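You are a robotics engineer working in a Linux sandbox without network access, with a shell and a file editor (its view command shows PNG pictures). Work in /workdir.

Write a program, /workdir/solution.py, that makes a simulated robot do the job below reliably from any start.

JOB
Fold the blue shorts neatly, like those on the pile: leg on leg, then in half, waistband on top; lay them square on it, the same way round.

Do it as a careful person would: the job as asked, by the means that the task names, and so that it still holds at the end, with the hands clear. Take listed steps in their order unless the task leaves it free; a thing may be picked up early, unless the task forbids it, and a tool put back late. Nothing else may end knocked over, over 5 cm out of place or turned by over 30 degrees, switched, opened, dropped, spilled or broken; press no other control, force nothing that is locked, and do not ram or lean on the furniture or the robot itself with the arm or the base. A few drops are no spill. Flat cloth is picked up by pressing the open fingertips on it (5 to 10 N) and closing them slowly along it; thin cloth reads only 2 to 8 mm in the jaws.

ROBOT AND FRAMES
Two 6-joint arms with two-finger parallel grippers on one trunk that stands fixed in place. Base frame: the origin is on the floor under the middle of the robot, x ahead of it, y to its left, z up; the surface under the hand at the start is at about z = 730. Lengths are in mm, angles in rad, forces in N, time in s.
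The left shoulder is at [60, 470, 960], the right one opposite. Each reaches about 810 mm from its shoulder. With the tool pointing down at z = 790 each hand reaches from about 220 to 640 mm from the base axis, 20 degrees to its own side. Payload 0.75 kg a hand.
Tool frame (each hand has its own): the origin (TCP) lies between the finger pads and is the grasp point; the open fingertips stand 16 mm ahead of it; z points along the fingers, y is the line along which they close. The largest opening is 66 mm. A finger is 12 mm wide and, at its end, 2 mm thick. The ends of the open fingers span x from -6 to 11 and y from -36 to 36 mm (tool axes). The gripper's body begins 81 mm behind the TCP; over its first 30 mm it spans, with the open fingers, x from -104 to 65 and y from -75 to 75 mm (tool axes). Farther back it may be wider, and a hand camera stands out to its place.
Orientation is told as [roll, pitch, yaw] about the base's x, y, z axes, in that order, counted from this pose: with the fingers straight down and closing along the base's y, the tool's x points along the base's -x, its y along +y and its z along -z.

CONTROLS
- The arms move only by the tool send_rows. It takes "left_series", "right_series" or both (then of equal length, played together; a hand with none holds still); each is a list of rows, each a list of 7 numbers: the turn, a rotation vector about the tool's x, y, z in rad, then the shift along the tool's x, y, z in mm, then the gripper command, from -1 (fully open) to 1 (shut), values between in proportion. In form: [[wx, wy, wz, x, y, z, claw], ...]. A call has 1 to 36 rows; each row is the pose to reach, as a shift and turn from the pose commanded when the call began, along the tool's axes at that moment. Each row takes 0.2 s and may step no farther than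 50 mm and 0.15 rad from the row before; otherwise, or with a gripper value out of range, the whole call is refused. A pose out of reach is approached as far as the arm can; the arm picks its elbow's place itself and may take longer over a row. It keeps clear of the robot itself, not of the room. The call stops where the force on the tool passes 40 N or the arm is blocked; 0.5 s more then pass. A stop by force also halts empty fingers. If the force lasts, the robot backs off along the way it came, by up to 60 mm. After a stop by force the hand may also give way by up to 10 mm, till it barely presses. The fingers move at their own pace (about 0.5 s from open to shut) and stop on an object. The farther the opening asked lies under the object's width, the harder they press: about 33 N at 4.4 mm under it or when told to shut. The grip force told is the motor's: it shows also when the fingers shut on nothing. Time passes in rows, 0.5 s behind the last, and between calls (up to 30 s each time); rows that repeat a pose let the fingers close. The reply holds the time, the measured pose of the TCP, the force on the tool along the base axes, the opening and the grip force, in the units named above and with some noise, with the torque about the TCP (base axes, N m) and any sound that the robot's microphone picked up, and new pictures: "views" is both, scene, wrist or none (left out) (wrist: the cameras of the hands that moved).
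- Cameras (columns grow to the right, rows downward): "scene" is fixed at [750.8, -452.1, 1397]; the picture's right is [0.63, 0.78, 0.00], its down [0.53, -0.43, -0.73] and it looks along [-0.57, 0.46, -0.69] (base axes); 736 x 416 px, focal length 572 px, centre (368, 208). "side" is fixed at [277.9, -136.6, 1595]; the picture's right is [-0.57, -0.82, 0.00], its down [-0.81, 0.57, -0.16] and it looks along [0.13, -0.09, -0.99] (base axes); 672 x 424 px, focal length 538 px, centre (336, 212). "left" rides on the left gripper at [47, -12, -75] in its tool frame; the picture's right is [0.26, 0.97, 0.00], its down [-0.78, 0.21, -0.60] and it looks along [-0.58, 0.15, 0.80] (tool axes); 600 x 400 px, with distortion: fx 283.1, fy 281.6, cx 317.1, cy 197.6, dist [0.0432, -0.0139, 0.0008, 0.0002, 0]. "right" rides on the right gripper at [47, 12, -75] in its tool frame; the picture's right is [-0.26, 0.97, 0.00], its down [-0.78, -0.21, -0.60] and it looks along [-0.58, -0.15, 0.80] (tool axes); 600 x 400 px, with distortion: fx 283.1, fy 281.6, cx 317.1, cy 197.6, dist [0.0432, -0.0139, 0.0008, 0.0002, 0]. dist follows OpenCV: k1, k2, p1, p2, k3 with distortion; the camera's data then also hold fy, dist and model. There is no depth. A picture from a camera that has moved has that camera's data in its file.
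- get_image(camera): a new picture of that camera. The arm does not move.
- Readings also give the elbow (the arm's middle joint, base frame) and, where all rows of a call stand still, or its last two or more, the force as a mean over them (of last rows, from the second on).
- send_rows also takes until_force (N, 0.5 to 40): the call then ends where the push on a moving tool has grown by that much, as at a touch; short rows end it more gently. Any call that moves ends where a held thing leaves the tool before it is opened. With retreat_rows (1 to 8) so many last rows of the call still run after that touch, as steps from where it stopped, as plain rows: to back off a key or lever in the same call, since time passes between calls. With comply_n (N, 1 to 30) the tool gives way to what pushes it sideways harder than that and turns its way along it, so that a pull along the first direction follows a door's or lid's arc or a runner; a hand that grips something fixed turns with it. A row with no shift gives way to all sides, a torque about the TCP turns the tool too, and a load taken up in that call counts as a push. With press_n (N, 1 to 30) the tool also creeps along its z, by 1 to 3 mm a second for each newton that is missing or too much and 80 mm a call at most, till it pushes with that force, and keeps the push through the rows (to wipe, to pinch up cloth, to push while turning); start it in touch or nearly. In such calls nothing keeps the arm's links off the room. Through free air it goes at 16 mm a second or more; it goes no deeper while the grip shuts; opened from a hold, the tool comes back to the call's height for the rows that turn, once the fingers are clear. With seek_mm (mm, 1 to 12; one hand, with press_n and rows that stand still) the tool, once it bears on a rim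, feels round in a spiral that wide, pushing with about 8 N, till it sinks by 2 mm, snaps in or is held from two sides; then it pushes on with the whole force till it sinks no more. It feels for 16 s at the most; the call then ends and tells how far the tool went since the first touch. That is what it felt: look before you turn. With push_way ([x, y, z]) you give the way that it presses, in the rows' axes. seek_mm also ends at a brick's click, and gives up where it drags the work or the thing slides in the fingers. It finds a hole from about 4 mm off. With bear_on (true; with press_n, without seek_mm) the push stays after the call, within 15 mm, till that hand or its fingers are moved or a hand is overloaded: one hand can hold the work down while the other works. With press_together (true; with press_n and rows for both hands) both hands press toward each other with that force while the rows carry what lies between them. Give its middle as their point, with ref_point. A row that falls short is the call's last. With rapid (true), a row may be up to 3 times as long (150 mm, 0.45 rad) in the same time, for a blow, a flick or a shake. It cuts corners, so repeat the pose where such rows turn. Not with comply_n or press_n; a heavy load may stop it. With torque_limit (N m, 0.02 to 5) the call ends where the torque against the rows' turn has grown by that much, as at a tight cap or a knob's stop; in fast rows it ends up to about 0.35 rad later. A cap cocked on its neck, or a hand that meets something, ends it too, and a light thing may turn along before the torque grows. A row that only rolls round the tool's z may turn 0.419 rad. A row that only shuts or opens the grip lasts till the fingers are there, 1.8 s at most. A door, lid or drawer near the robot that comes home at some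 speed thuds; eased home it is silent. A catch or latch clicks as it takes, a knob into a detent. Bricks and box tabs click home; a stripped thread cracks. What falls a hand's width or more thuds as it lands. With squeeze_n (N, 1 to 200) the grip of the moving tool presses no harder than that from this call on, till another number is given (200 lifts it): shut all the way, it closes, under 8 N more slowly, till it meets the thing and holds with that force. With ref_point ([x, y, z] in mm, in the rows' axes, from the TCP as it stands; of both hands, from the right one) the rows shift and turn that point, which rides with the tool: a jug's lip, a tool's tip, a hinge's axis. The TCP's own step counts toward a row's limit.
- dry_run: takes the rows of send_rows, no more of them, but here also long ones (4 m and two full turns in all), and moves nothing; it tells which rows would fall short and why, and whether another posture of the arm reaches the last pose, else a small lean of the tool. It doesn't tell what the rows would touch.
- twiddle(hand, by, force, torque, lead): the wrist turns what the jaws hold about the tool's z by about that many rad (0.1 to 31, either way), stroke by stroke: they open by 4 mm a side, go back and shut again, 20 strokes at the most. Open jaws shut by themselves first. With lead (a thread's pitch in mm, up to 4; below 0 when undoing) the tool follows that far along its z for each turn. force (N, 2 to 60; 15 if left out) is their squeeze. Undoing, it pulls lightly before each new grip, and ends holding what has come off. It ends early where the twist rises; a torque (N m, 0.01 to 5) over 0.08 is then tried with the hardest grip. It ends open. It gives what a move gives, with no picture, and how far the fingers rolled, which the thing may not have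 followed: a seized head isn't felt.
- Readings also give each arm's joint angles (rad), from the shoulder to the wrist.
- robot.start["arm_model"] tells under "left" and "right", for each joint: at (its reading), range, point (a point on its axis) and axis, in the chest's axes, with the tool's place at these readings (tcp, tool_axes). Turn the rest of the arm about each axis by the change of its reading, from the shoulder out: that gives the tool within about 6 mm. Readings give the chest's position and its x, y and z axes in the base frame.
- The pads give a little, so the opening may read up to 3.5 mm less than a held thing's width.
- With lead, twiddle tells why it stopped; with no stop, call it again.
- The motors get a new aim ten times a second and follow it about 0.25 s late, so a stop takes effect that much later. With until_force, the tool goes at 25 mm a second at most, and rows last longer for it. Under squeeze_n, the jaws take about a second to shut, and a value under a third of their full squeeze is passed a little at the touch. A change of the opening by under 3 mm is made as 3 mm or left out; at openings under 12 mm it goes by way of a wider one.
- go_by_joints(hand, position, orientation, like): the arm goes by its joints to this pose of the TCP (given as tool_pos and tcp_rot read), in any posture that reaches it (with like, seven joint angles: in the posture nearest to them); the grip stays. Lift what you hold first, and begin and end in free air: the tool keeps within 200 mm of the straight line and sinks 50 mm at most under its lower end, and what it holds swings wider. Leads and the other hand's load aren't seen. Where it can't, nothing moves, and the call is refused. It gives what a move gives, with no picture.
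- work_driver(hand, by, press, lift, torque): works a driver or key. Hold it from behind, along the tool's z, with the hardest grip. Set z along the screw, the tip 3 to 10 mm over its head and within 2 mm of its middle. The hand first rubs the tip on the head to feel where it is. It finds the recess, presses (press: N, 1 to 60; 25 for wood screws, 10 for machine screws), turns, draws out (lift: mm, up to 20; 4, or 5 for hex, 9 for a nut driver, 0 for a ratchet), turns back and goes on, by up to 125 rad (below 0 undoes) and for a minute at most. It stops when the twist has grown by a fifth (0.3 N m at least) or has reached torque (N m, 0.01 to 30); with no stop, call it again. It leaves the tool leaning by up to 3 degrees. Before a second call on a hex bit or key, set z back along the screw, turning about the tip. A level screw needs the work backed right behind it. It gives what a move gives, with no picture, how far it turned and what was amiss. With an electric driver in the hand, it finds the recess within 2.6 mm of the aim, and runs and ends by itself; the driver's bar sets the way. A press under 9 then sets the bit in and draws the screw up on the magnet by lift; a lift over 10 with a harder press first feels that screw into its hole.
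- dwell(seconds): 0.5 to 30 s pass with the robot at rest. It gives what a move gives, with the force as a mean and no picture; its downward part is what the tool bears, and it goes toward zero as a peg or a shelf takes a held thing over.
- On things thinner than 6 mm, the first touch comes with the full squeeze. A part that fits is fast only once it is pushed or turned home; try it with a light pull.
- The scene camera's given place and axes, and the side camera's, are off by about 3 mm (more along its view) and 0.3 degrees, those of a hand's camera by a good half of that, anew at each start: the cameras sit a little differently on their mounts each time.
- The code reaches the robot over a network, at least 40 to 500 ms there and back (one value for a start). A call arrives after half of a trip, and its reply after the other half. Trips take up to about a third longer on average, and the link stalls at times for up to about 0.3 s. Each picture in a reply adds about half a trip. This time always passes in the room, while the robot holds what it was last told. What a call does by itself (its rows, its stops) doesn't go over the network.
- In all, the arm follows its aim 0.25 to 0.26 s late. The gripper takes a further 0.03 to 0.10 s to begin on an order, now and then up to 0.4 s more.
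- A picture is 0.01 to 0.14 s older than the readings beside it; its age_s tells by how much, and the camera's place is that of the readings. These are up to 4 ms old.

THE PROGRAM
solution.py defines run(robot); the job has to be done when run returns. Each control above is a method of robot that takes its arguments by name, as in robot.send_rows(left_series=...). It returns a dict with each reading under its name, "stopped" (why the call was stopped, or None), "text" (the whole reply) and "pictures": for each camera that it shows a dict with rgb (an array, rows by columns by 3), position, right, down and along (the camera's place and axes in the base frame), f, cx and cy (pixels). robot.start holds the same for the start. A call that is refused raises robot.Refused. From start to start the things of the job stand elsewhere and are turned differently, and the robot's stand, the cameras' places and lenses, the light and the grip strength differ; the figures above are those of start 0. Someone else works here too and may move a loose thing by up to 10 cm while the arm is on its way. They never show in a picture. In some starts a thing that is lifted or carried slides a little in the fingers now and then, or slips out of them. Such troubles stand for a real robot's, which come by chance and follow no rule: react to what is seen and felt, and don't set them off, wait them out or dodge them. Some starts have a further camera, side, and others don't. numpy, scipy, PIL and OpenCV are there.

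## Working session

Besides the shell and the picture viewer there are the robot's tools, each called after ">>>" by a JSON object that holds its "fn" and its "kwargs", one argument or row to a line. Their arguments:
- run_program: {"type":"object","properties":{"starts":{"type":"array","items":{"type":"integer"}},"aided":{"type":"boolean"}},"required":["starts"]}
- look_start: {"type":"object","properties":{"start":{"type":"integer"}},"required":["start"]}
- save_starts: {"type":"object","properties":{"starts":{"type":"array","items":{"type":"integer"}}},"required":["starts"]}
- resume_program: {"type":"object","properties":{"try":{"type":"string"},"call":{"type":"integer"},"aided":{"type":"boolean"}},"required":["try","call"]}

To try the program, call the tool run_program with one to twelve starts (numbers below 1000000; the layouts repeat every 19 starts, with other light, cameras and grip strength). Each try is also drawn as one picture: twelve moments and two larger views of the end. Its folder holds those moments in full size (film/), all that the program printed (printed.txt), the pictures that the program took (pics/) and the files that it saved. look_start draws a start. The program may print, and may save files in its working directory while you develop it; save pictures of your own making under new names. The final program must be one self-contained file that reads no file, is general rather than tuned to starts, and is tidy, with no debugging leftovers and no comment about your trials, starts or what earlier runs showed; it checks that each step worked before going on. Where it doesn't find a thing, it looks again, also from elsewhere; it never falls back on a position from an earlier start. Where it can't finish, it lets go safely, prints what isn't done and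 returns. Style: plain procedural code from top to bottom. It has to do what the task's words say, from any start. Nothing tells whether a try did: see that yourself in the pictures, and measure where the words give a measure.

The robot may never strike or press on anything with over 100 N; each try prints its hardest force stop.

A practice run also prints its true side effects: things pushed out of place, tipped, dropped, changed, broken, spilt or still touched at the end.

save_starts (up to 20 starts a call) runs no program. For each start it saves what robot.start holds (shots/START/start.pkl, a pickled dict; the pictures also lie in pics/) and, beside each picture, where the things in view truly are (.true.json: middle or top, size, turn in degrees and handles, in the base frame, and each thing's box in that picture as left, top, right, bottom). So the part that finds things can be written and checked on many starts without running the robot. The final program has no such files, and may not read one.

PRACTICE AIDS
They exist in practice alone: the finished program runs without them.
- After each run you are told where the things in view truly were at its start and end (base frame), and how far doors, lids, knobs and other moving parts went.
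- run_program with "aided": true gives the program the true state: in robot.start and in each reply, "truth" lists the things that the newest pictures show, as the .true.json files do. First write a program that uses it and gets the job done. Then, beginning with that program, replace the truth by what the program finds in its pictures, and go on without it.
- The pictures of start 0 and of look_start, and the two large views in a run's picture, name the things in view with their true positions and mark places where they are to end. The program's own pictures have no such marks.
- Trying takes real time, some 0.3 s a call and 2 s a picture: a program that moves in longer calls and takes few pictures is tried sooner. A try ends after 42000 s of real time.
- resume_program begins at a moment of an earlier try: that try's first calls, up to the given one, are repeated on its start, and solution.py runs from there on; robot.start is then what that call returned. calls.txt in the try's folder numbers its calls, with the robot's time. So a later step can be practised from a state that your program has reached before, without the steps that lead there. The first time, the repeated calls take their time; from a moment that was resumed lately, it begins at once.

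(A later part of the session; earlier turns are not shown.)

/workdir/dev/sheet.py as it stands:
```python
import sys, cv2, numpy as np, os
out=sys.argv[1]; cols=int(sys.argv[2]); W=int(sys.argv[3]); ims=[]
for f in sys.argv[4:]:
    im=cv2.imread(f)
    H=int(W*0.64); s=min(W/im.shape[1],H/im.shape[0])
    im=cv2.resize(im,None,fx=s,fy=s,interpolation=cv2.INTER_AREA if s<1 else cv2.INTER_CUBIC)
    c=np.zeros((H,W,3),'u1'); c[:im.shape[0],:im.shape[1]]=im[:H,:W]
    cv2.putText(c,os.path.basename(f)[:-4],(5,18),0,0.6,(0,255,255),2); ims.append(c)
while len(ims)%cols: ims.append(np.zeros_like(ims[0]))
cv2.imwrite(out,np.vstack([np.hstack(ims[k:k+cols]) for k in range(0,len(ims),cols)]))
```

View /workdir/pics/s.png

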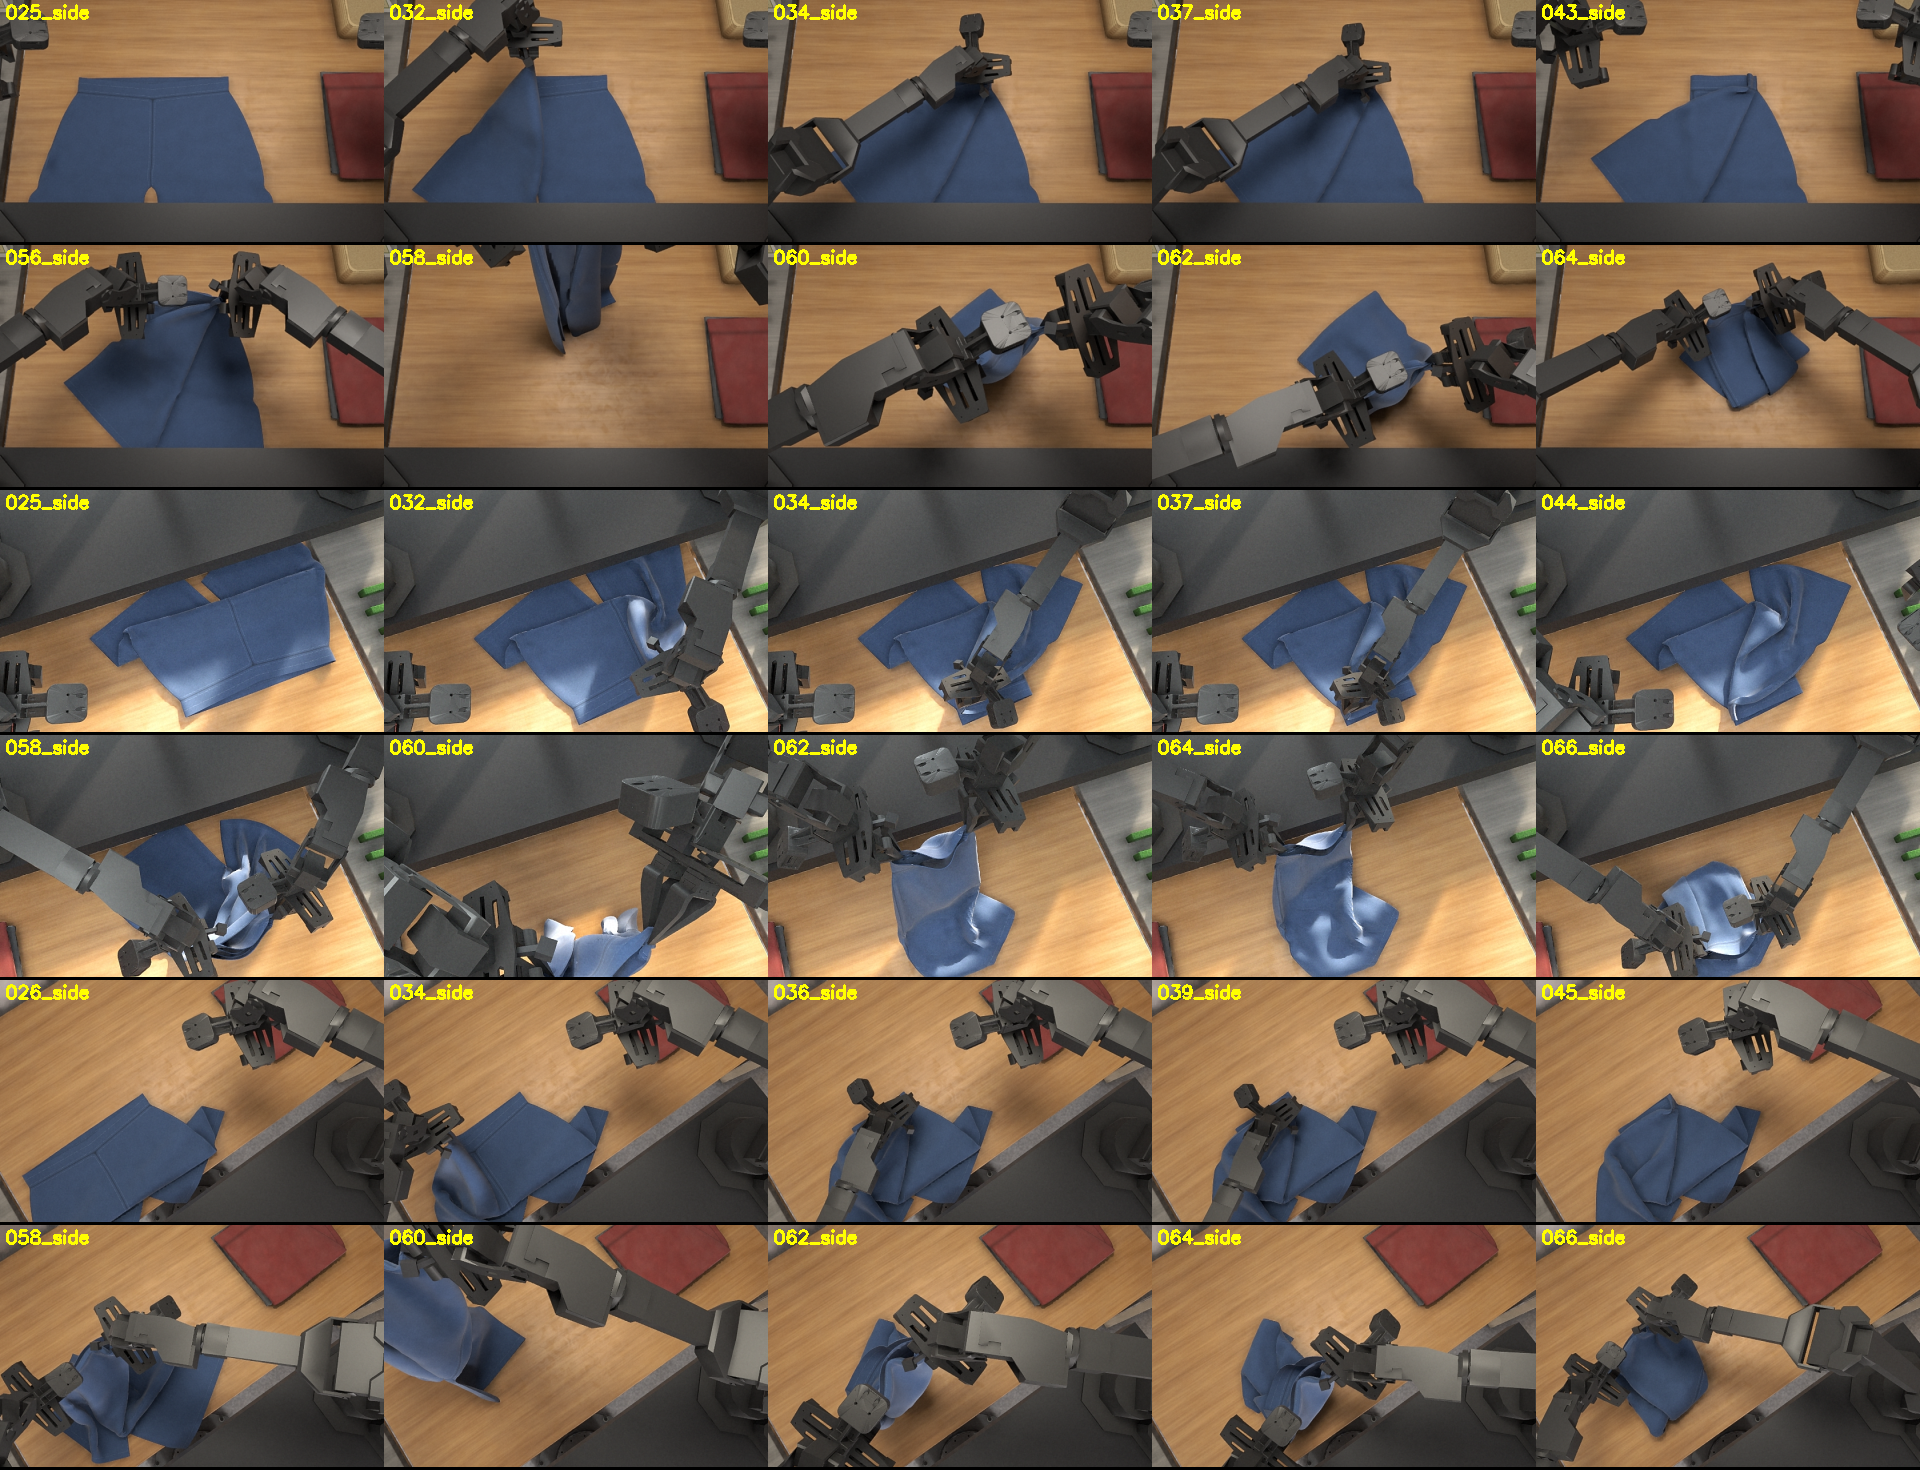

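```bash
cd /workdir && python - <<'E'
import re
for k in (4,3,15):
    prev=(0,0); out=[]
    for l in open(f'runs/012_start{k}/log.txt'):
        m=re.match(r'\[(\d+)\] (\w+) t=([\d.]+) real=(\d+)',l)
        if m:
            t,r=float(m[3]),int(m[4]); w=re.findall(r'([lr]) \[.*?w=([\d.]+)',l)
            out.append(f"{m[1]}:{t-prev[0]:.1f}s/{r-prev[1]} "+','.join(a+b for a,b in w)); prev=(t,r)
        elif l.startswith('KEEP'): out.append('\n  '+l.strip()+'\n')
    print(k,' | '.join(out))
E
python dev/sheet.py pics/s.png 4 480 $(ls runs/012_start4/pics/*_scene.png | sed -n 7,14p) $(ls runs/012_start3/pics/*_side.png | sed -n '7p;9p;11p;14p;15p;17p;19p;22p')
```

```text
4 1:1.7s/12 l66.1,r66.1 | 2:4.2s/25 l66.1,r66.1 | 3:3.0s/18 l66.1,r66.1 | 4:2.9s/19 l66.1,r66.1 | 7:7.4s/47 l42.9,r44.1 | 8:1.4s/12 l42.9,r44.1 | 9:1.3s/32 l42.9 | 10:1.7s/107 l42.9 | 11:1.8s/209 l2.3 | 12:1.3s/136 r44.1 | 13:1.6s/183 r44.5 | 14:1.3s/160 r1.9 | 15:3.0s/307 l2.3,r1.9 | 16:2.0s/185 l30.4,r29.6 | 17:3.3s/125 l66.1,r66.1 | 
  KEEP drawn after call 19
 | 20:4.8s/33 l43.7 | 21:1.2s/36 l43.7 | 22:1.7s/137 l43.3 | 23:1.7s/194 l3.8 | 24:3.5s/322 l3.8 | 26:3.5s/301 l3.8 | 28:2.0s/152 r66.1 | 29:1.6s/187 l3.8 | 31:2.1s/304 l3.8 | 32:2.2s/320 l29.6 | 33:3.2s/96 l65.7,r66.1 | 
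  KEEP halved after call 35
 | 36:7.2s/138 l56.6,r57.0 | 37:1.2s/161 l56.6,r57.0 | 38:1.4s/155 r57.0 | 39:1.6s/223 r57.4 | 40:2.4s/332 r8.4 | 41:1.4s/181 l56.6 | 42:1.7s/247 l57.0 | 43:2.0s/347 l5.7 | 44:2.9s/463 l5.3,r8.0 | 46:4.9s/723 l5.3,r7.6 | 48:4.1s/510 l5.3,r7.2 | 50:3.1s/159 l5.3,r7.2 | 52:4.5s/197 l5.3,r7.2 | 54:2.7s/179 l5.3,r7.2 | 56:3.2s/204 l40.3,r40.3 | 57:4.5s/33 l66.1,r66.1 | 
  KEEP packet after call 59
 | 60:5.5s/26 r57.0 | 61:1.2s/6 r57.0 | 62:1.7s/8 r58.1 | 63:1.7s/10 r0.0 | 64:2.9s/16 r0.0 | 66:3.1s/13 r0.0 | 68:3.1s/12 r0.0 | 70:2.6s/16 r0.0 | 72:2.8s/12 r0.0 | 74:2.9s/12 r39.9 | 75:3.7s/20 r66.1
3 1:1.6s/12 l66.0,r66.0 | 2:3.7s/20 l66.0,r66.0 | 3:2.5s/15 l66.0,r66.0 | 4:2.3s/14 l66.0,r66.0 | 7:5.9s/37 l43.5,r43.8 | 8:1.0s/6 l43.5,r43.8 | 9:1.0s/38 l43.5 | 10:1.4s/124 l43.5 | 11:1.0s/130 l3.3 | 12:1.0s/138 r43.8 | 13:1.4s/177 r43.8 | 14:1.0s/128 r7.5 | 15:3.4s/422 l2.4,r2.1 | 16:1.8s/164 l30.6,r30.0 | 17:3.0s/20 l66.0,r66.0 | 
  KEEP drawn after call 19
 | 20:3.6s/25 l44.4 | 21:1.0s/42 l44.4 | 22:1.4s/190 l44.4 | 23:1.5s/171 l4.2 | 24:3.3s/383 l3.9 | 26:2.6s/297 l3.9 | 28:1.0s/109 r66.0 | 29:1.4s/130 l3.9 | 31:1.2s/195 l3.9 | 32:1.0s/169 l3.9 | 33:1.8s/222 l30.0 | 34:3.2s/54 l66.0,r66.0 | 
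  KEEP halved after call 36
 | 37:3.5s/71 l57.0,r56.1 | 38:1.0s/107 l57.0,r56.1 | 39:1.0s/235 l57.0,r56.1 | 40:1.0s/121 r56.1 | 41:1.4s/190 r55.8 | 42:1.9s/260 r6.3 | 43:1.0s/153 l57.0 | 44:1.4s/203 l56.1 | 45:1.2s/189 l3.0 | 46:2.5s/345 l2.7,r5.4 | 48:3.8s/504 l2.7,r5.4 | 50:3.1s/375 l2.7,r5.1 | 52:2.1s/240 l2.7,r5.1 | 54:3.4s/433 l2.7,r5.1 | 56:1.7s/195 l2.7,r5.4 | 58:2.0s/132 l39.6,r40.2 | 59:3.0s/15 l63.6,r66.0 | 
  KEEP packet after call 61
 | 62:3.3s/17 r66.0 | 63:1.0s/4 r66.0 | 64:1.0s/20 r66.0 | 65:1.4s/59 r65.7 | 66:2.1s/73 r4.5 | 67:2.4s/85 r4.5 | 69:2.2s/89 r4.5 | 71:2.2s/132 r4.5 | 73:1.6s/87 r4.5 | 75:2.0s/94 r4.2 | 77:2.0s/58 r40.2 | 78:2.4s/12 r66.0
15 1:2.1s/15 l66.0,r66.0 | 2:4.0s/21 l66.0,r66.0 | 3:2.9s/18 l66.0,r66.0 | 4:2.6s/16 l66.0,r66.0 | 7:7.0s/41 l44.0,r43.6 | 8:1.1s/9 l44.0,r43.6 | 9:1.1s/33 l44.0 | 10:1.6s/107 l44.0 | 11:1.5s/194 l2.6 | 12:1.2s/119 r43.6 | 13:1.5s/170 r43.6 | 14:1.7s/225 r3.2 | 15:3.6s/417 l2.4,r3.2 | 16:1.9s/165 l30.4,r30.0 | 17:3.2s/43 l66.0,r66.0 | 
  KEEP drawn after call 19
 | 20:4.3s/28 l44.0 | 21:1.2s/50 l44.0 | 22:1.6s/157 l44.0 | 23:1.2s/145 l2.8 | 24:3.4s/367 l2.8 | 26:3.3s/319 l2.8 | 28:1.6s/147 r66.0 | 29:1.4s/198 l2.8 | 31:1.8s/246 l2.8 | 32:1.2s/130 l2.8 | 33:1.9s/279 l29.8 | 34:3.4s/45 l66.0,r66.0 | 
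  KEEP halved after call 36
 | 37:6.5s/127 l66.0,r66.0 | 38:1.2s/134 l66.0,r66.0 | 39:1.1s/124 l66.0,r66.0 | 40:1.2s/131 r66.0 | 41:1.6s/221 r66.0 | 42:2.4s/378 r9.0 | 43:1.2s/181 l66.0 | 44:1.6s/241 l66.0 | 45:2.3s/393 l3.6 | 46:2.8s/440 l3.4,r8.0 | 48:4.5s/645 l3.4,r8.0 | 50:3.8s/397 l3.2,r8.0 | 52:2.7s/132 l3.2,r8.0 | 54:4.1s/150 l3.2,r8.0 | 56:2.3s/123 l3.2,r8.0 | 58:2.7s/157 l40.2,r40.0 | 59:4.9s/40 l66.0,r66.0 | 
  KEEP packet after call 61
 | 62:4.1s/28 r66.0 | 63:1.2s/7 r66.0 | 64:1.1s/20 r66.0 | 65:1.6s/47 r65.6 | 66:1.5s/31 r0.0 | 67:2.6s/11 r0.0 | 69:2.7s/14 r0.0 | 71:2.9s/19 r0.0 | 73:2.3s/10 r0.0 | 75:2.2s/14 r0.0 | 77:2.5s/9 r40.0 | 78:2.8s/10 r66.0
```

View /workdir/pics/s.png

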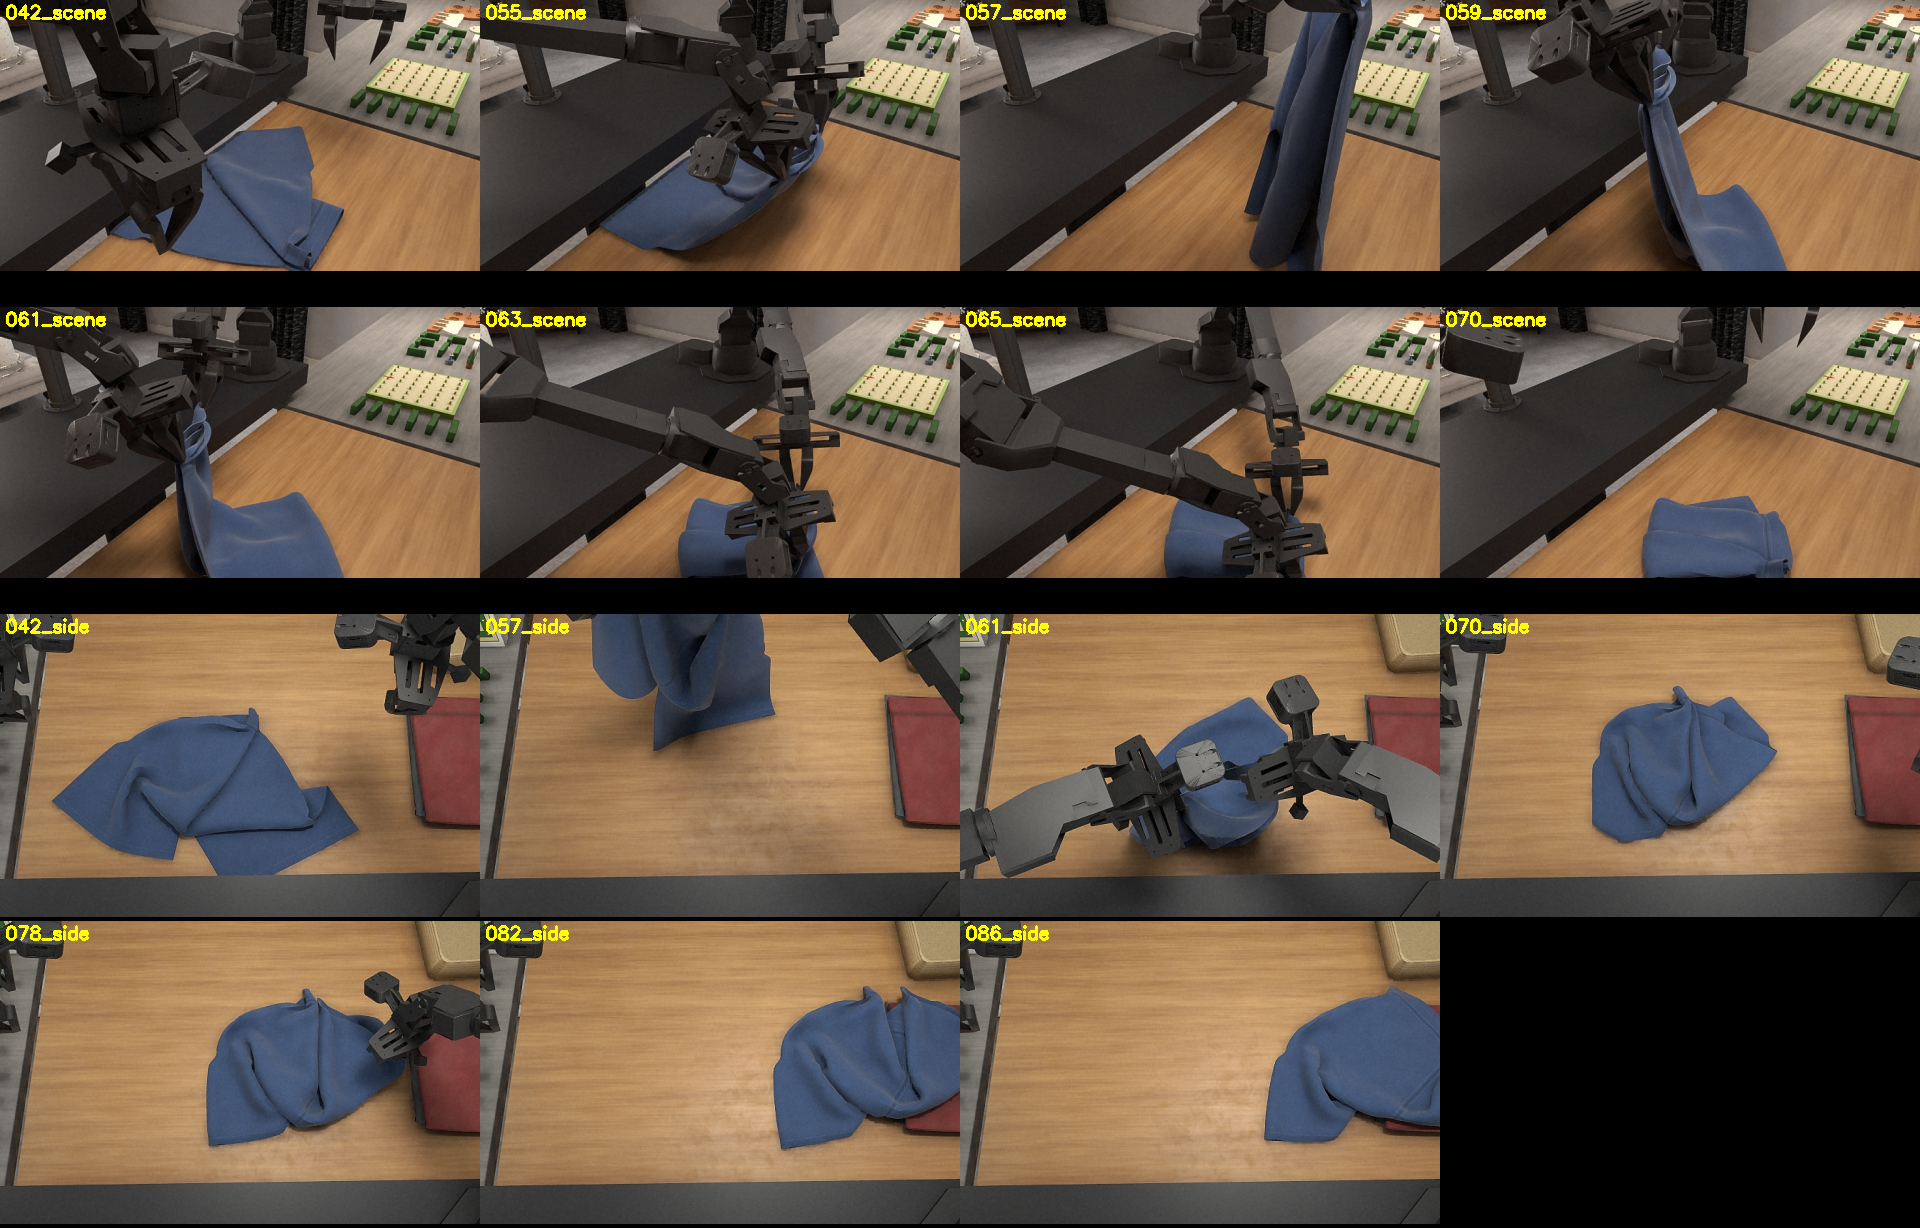

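View /workdir/pics/s.png

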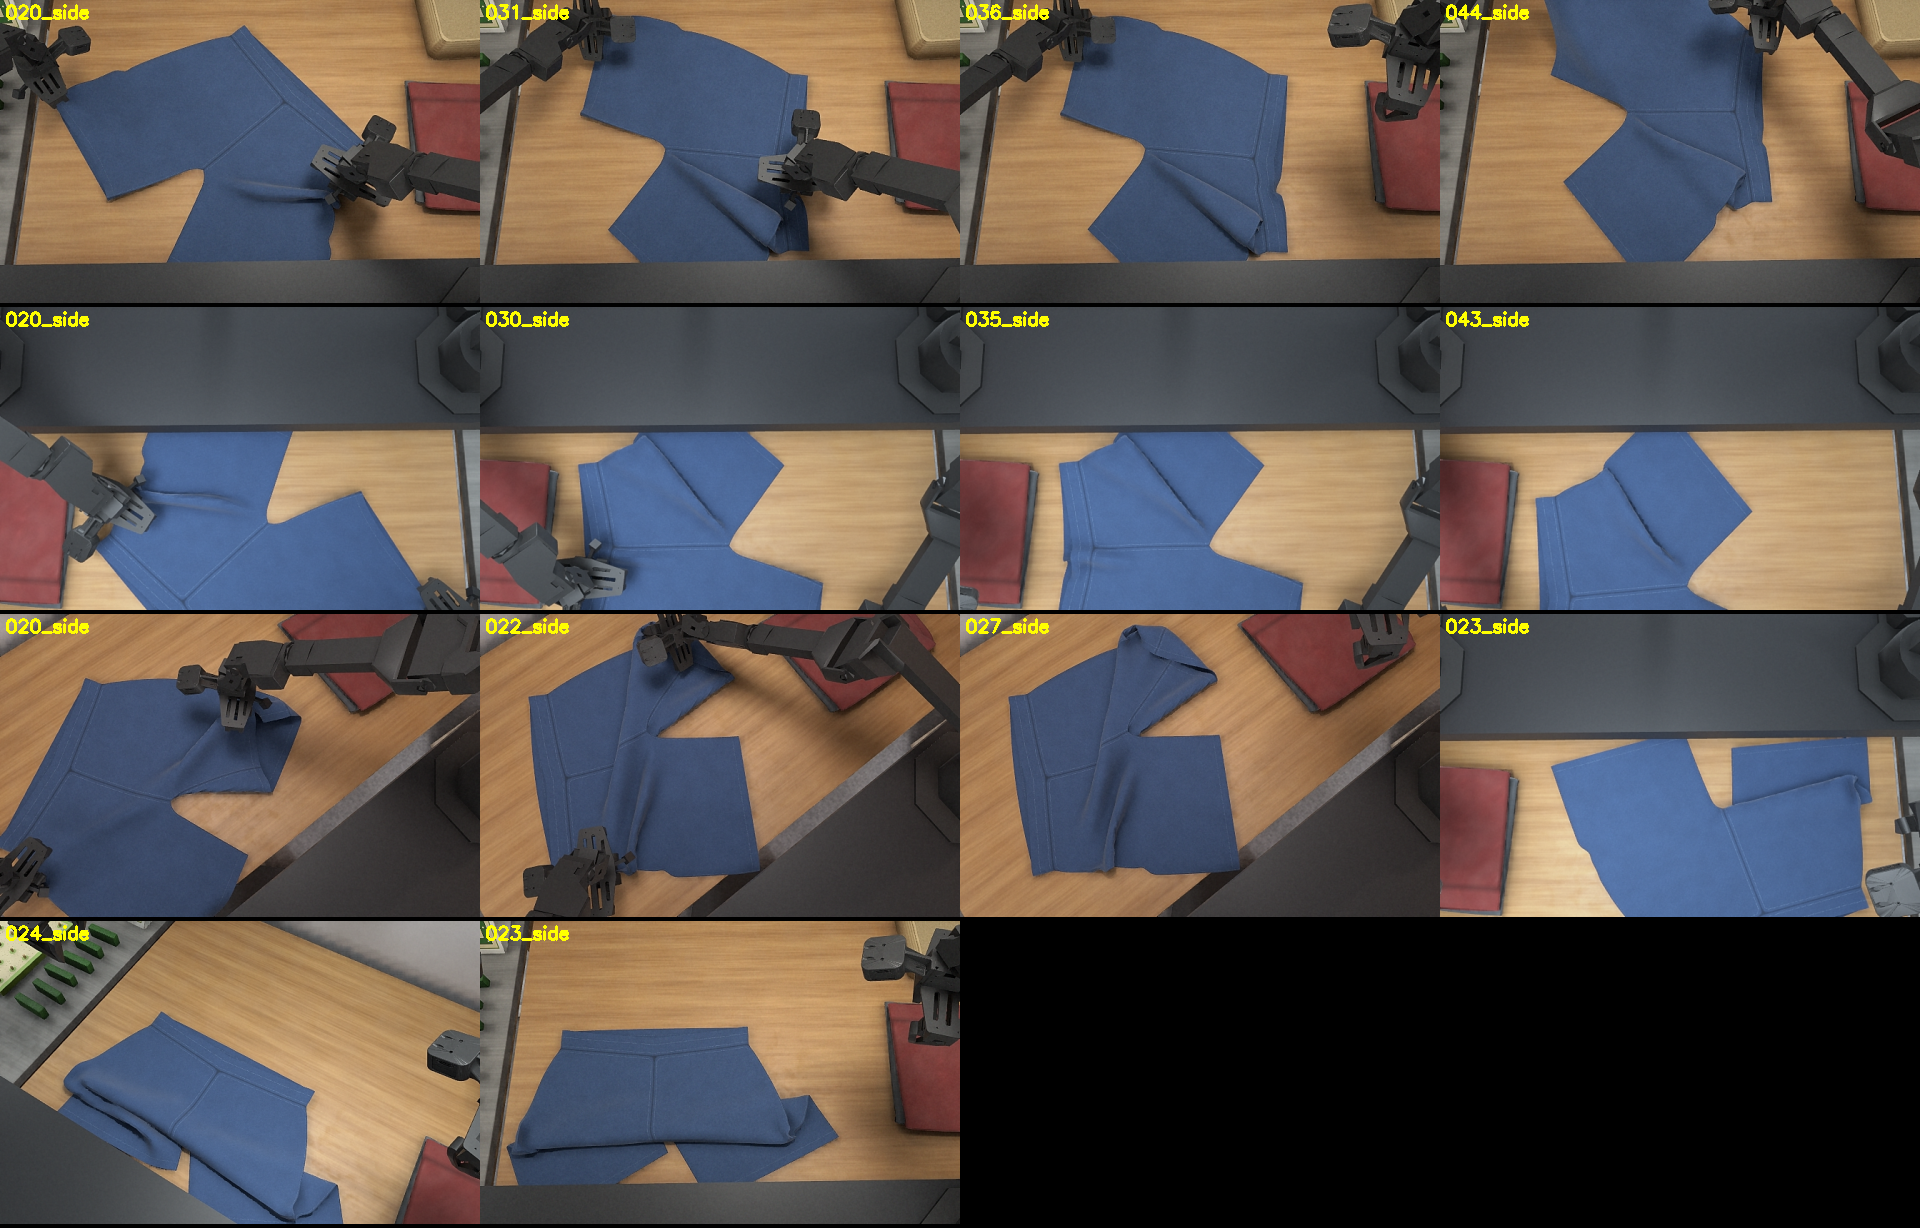

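```bash
cd /workdir; ls; ls dev runs; wc -l dev/*.py; cat dev/core.py
```

```text
dev
pics
runs
shots
solution.py
start0
dev:
build.py
col.py
core.py
dbg.py
e1.py
e2.py
e3.py
e4.py
e5.py
e6.py
e7.py
e8.py
f1.py
f2.py
f3.py
lib0.py
lib1.py
mock.py
motion.py
ortho.py
outl.pkl
sheet.py
t1.py
t2.py
t3.py
t4.py
t5.py
t6.py
vis0.py

runs:
002_start13
003_start4
004_start1
004_start4
004_start8
005_start1
005_start3
005_start4
005_start8
006_start0
006_start12
006_start4
006_start8
007_start12
007_start15
007_start4
007_start8
009_start0
009_start15
009_start3
009_start4
010_start0
010_start1
010_start12
010_start15
010_start3
010_start4
011_start4
012_start0
012_start1
012_start15
012_start3
012_start4
012_start8
    4 dev/build.py
   18 dev/col.py
  250 dev/core.py
   36 dev/dbg.py
   13 dev/e1.py
   52 dev/e2.py
   41 dev/e3.py
   20 dev/e4.py
   14 dev/e5.py
   10 dev/e6.py
   32 dev/e7.py
   18 dev/e8.py
   76 dev/f1.py
  128 dev/f2.py
  112 dev/f3.py
  129 dev/lib0.py
  137 dev/lib1.py
   35 dev/mock.py
  168 dev/motion.py
   27 dev/ortho.py
   10 dev/sheet.py
   16 dev/t1.py
   22 dev/t2.py
   45 dev/t3.py
   20 dev/t4.py
    9 dev/t5.py
   27 dev/t6.py
   41 dev/vis0.py
 1510 total
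import cv2
import numpy as np
from scipy.optimize import least_squares
from scipy.spatial.transform import Rotation

LEFT, RIGHT = "left", "right"
HANDS = (LEFT, RIGHT)
SHOULDER = {LEFT: np.array([60.0, 470.0, 960.0]), RIGHT: np.array([60.0, -470.0, 960.0])}
FINGERS_DOWN = np.diag([-1.0, 1.0, -1.0])
TIP = 16.0
TABLE = 730.0
PILE_TOP = TABLE + 32

# Outlines are given as (u, n): u runs from the hems to the waist, n to the left of the centre seam.
SIDE = np.array([(187, 0), (183, 8), (172, 15), (150, 19), (0, 35), (0, 318), (165, 303), (177, 298), (188, 287), (210, 286),
                 (250, 279), (300, 265), (350, 246), (400, 223), (440, 198), (483, 198), (478, 160), (478, 0)], float)
SPREAD = np.vstack([SIDE, SIDE[-2:0:-1] * [1, -1]])
HALVED = SIDE[::-1] * [1, -1]
FOLDED = np.array([(2, -9), (280, -4), (279, -201), (240, -202), (204, -222), (204, -297), (191, -298), (191, -311), (60, -301), (3, -286)], float)

MAP_X, MAP_Y, CELL = (100.0, 900.0), (-950.0, 600.0), 5.0
ARM_DOUBT = np.r_[[0.03] * 6, [0.003] * 3, [0.003] * 3, [1.5] * 3]
MOUNT_DOUBT = np.r_[[0.005] * 3, [3.0] * 3]

state = {}


class Failed(Exception):
    """A step could not be done."""


# ---------------------------------------------------------------- geometry

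def unit(angle):
    return np.array([np.cos(angle), np.sin(angle)])


def axes(angle):
    return np.array([unit(angle), unit(angle + np.pi / 2)])


def world(pose, points):
    return pose[:2] + np.asarray(points, float) @ axes(pose[2])


def local(pose, points):
    return (np.asarray(points, float) - pose[:2]) @ axes(pose[2]).T


def at_height(point, z):
    return np.array([point[0], point[1], z], float)


def turn(vector):
    return Rotation.from_rotvec(vector).as_matrix()


def turn_vector(matrix):
    return Rotation.from_matrix(matrix).as_rotvec()


def outside(outline, points):
    """Signed distance of the points from a clockwise outline, positive outside."""
    edge = np.roll(outline, -1, 0) - outline
    offset = points[:, None] - outline
    rest = offset - np.clip((offset * edge).sum(2) / (edge * edge).sum(1), 0, 1)[..., None] * edge
    distance = np.hypot(rest[..., 0], rest[..., 1]).min(1)
    with np.errstate(divide="ignore", invalid="ignore"):
        share = offset[..., 1] / edge[:, 1]
        crossed = (share >= 0) & (share < 1) & (offset[..., 0] < share * edge[:, 0])
    return np.where(crossed.sum(1) % 2, -distance, distance)


# ---------------------------------------------------------------- where the hands truly are

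def reading(hand, reply):
    rotation = Rotation.from_euler("xyz", reply[hand + "_tcp_rot"]).as_matrix() @ FINGERS_DOWN
    return np.array(reply[hand + "_tool_pos"]) + TIP * rotation[:, 2], rotation


def error_twists(hand, reply, point):
    """Turn and shift at a point on the hand for each unit of joint offset, joint sag and camera mount error."""
    model = state["model"][hand]
    rotation, shift, joints = np.eye(3), np.zeros(3), []
    for place, axis, was, now in zip(model["point"], model["axis"], model["at"], reply[hand + "_joint angles"]):
        place, axis = rotation @ place + shift, rotation @ axis
        if axis.any():
            joints.append((place + reply["chest position"], axis))
            step = turn(axis * (now - was))
            rotation, shift = step @ rotation, step @ (shift - place) + place
    places, ways = np.array(joints).transpose(1, 0, 2)
    offsets = np.c_[ways, np.cross(ways, point - places)]
    tip, tool = reading(hand, reply)
    weights = [(8, (places[1] + places[2]) / 2), (4, places[2]), (7, (places[2] + places[4]) / 2), (10, tip - 120 * tool[:, 2])]
    sag = [offsets[joint] * sum(np.cross(place - places[joint], [0, 0, -weight / 1000]) @ ways[joint] for weight, place in weights[first:])
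           for joint, first in ((1, 0), (2, 2), (4, 3))]
    return np.vstack([offsets, sag, np.kron(np.eye(2), tool.T)])


def where(hand):
    """The true place of the fingertips and the tool's true axes."""
    tip, tool = reading(hand, state["reply"])
    twist = state["error"][hand][:9] @ error_twists(hand, state["reply"], tip)[:9]
    return tip + twist[3:], turn(twist[:3]) @ tool


# ---------------------------------------------------------------- pictures

def chroma(rgb):
    """Blueness, greenness and brightness of each pixel."""
    log = np.log(cv2.GaussianBlur(rgb.astype(np.float32), (0, 0), 0.9) + 4)
    return log[..., 2] - log[..., 0], log[..., 1] - (log[..., 0] + log[..., 2]) / 2, np.exp(log.max(2))


def colour_cast(pictures):
    """The camera's cast: the shift that brings its commonest hues onto denim blue, wood and grey."""
    blueness, greenness, bright = np.hstack([np.array(chroma(picture["rgb"])).reshape(3, -1) for picture in pictures])
    hues, shifts = np.arange(-1.5, 1.5, 0.02), np.arange(-0.45, 0.46, 0.02)
    counts = np.sqrt(np.convolve(np.histogram(blueness[bright > 50], len(hues), (-1.51, 1.49))[0], np.hanning(11), "same"))
    shift = shifts[np.argmax(sum(share * np.interp(shifts + hue, hues, counts) for hue, share in ((0.5, 1), (-0.71, 1), (-0.02, 0.5))))]
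    blue = (np.abs(blueness - shift - 0.5) < 0.15) & (bright > 50)
    return shift, np.median(greenness[blue]) + 0.03 if blue.sum() > 500 else 0.0


def near(mask, radius):
    solid = cv2.morphologyEx(mask.astype(np.uint8), cv2.MORPH_OPEN, np.ones((3, 3), np.uint8))
    return cv2.dilate(solid, cv2.getStructuringElement(cv2.MORPH_ELLIPSE, (2 * radius + 1,) * 2)) > 0


def crossings(field, allowed):
    """Sub-pixel places where the field changes its sign."""
    found = []
    for down, right in ((1, 0), (0, 1)):
        here, there = field[:-1, :-1], field[down:field.shape[0] - 1 + down, right:field.shape[1] - 1 + right]
        rows, columns = np.nonzero((here * there < 0) & allowed[:-1, :-1])
        share = here[rows, columns] / (here[rows, columns] - there[rows, columns])
        found.append(np.c_[columns + share * right, rows + share * down])
    return np.vstack(found)


def make_view(camera, reply):
    """A picture sorted into blue, red and wood, with the sight lines to the edges of the blue and of the red."""
    picture = reply["pictures"][camera]
    blueness, greenness, bright = chroma(picture["rgb"])
    blueness, greenness = blueness - state["cast"][camera][0], greenness - state["cast"][camera][1]
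    blue = (blueness > 0.22) & (np.abs(greenness) < 0.13) & (bright > 25)
    wood = (blueness < -0.4) & (greenness > -0.08) & (greenness < 0.2) & (bright > 40)
    red = (blueness < -0.35) & (greenness < -0.19) & (bright > 35)
    view = {"camera": camera, "blue": blue, "red": red, "wood": wood, "bright": bright, "origin": np.array(picture["position"], float),
            "axes": np.array([picture["right"], picture["down"], picture["along"]], float),
            "lens": np.array([[picture["f"], 0, picture["cx"]], [0, picture.get("fy", picture["f"]), picture["cy"]], [0, 0, 1]], float),
            "distortion": np.array(picture.get("dist", np.zeros(5)), float), "lines": {}}
    view["twists"] = error_twists(camera, reply, view["origin"]) if camera in HANDS else np.eye(6)
    edges = {"blue": crossings(blueness + 0.08, near(blue, 4) & near(wood | red, 4)), "red": crossings(greenness + 0.17, near(red, 4) & ~near(blue, 4))}
    for colour, pixels in edges.items():
        pixels = pixels[::1 + len(pixels) // 400]
        flat = cv2.undistortPoints(pixels[:, None], view["lens"], view["distortion"])[:, 0] if len(pixels) else pixels
        view["lines"][colour] = np.c_[flat, np.ones(len(flat))]
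    return view


def camera_pose(view, error=None):
    twist = (state["error"][view["camera"]] if error is None else error) @ view["twists"]
    return view["origin"] + twist[3:], view["axes"] @ turn(twist[:3]).T


def on_plane(view, lines, z, error=None):
    """Where sight lines meet the level z, and how many millimetres a pixel spans there."""
    origin, frame = camera_pose(view, error)
    ways = lines @ frame
    length = (z - origin[2]) / np.minimum(ways[:, 2], -1e-3)
    return origin[:2] + length[:, None] * ways[:, :2], length * np.linalg.norm(ways, axis=1) / view["lens"][0, 0]


def sample(view, image, points, z):
    """What an image of this view shows at points on the level z; 0 outside the picture."""
    origin, frame = camera_pose(view)
    seen = (points - origin[:2]) @ frame[:, :2].T + (z - origin[2]) * frame[:, 2]
    flat = seen[..., :2] / np.maximum(seen[..., 2:], 1e-3)
    radius = np.minimum((flat ** 2).sum(-1, keepdims=True), 3)
    pixels = flat * (1 + view["distortion"][0] * radius + view["distortion"][1] * radius ** 2) * np.diag(view["lens"])[:2] + view["lens"][:2, 2]
    return cv2.remap(image.astype(np.float32), np.clip(pixels, -9, 9999).astype(np.float32), None, cv2.INTER_LINEAR)


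def evidence(views, colour, points, z):
    """From 1 where the views show the colour to -1 where they show what lies under it; 0 where nothing is seen."""
    total = 0
    for view in views:
        under = view["wood"] | view["red"] if colour == "blue" else view["wood"]
        total = total + sample(view, view[colour] * 1.0 - under, points, z)
    return np.clip(total, -1, 1)


def grid(xs, ys):
    return np.stack(np.meshgrid(xs, ys, indexing="ij"), -1)


def search(views, colour, outline, z, angles):
    """The rough pose at which the outline best encloses the colour."""
    seen = evidence(views, colour, grid(np.arange(MAP_X[0] - 150, MAP_X[1] + 150, CELL), np.arange(*MAP_Y, CELL)), z).astype(np.float32)
    best = (-np.inf, None)
    for angle in angles:
        corners = outline @ axes(angle)
        low = corners.min(0) - 30
        inner = np.zeros(((corners.max(0) + 30 - low) / CELL).astype(int), np.uint8)
        cv2.fillPoly(inner, [np.round((corners - low)[:, ::-1] / CELL).astype(np.int32)], 1)
        scores = cv2.matchTemplate(seen, 2 * inner.astype(np.float32) - cv2.dilate(inner, np.ones((11, 11), np.uint8)), cv2.TM_CCORR) / inner.sum()
        cell = np.unravel_index(scores.argmax(), scores.shape)
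        if scores[cell] > best[0]:
            best = (scores[cell], np.r_[[MAP_X[0] - 150, MAP_Y[0]] + CELL * np.array(cell) - low, angle])
    return best[1] if best[0] > 0.5 else None


def edge_points(views, colour, z):
    return np.vstack([points[span < 3.5] for points, span in (on_plane(view, view["lines"][colour], z) for view in views)])


def refine(points, outline, pose, part=None, gates=(25, 12)):
    """The pose that lays the outline on the edge points; part picks those that count by their (u, n)."""
    for gate in gates:
        inside = local(pose, points)
        chosen = points[(np.abs(outside(outline, inside)) < gate) & (part(*inside.T) if part else True)]
        if len(chosen) < 40:
            return None
        pose = least_squares(lambda p: outside(outline, local(p, chosen)), pose, loss="cauchy", f_scale=gate / 4, x_scale=[1, 1, 0.004]).x
    return pose


def calibrate(views, pose):
    """Fits the errors of all cameras and joints, and the pose of the spread shorts, to the shorts' edges."""
    cameras = sorted({view["camera"] for view in views})
    doubts = [ARM_DOUBT if camera in HANDS else MOUNT_DOUBT for camera in cameras]
    cuts = np.cumsum([len(doubt) for doubt in doubts])

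    def unpack(x):
        *parts, shift = np.split(x, cuts)
        return {camera: part * doubt for camera, part, doubt in zip(cameras, parts, doubts)}, pose + shift * [5, 5, 0.02]

    def misfit(x, chosen):
        errors, shorts = unpack(x)
        found = [on_plane(view, lines, TABLE + 3, errors[view["camera"]]) for view, lines in zip(views, chosen)]
        return [(outside(SPREAD, local(shorts, points)), span) for points, span in found]

    x = np.zeros(cuts[-1] + 3)
    every = [view["lines"]["blue"][::1 + len(view["lines"]["blue"]) // 100] for view in views]
    for gate, weight in ((70, 0.1), (12, 0.3)):
        chosen = [lines[(np.abs(miss) < gate) & (span < 3.5)] for lines, (miss, span) in zip(every, misfit(x, every))]
        x = least_squares(lambda y: np.concatenate([weight * miss / (span + 0.5) for miss, span in misfit(y, chosen)] + [y[:-3]]), x, loss="soft_l1", max_nfev=25).x
    errors, shorts = unpack(x)
    return errors, shorts, np.median(np.abs(np.concatenate([miss for miss, _ in misfit(x, every)])))
```

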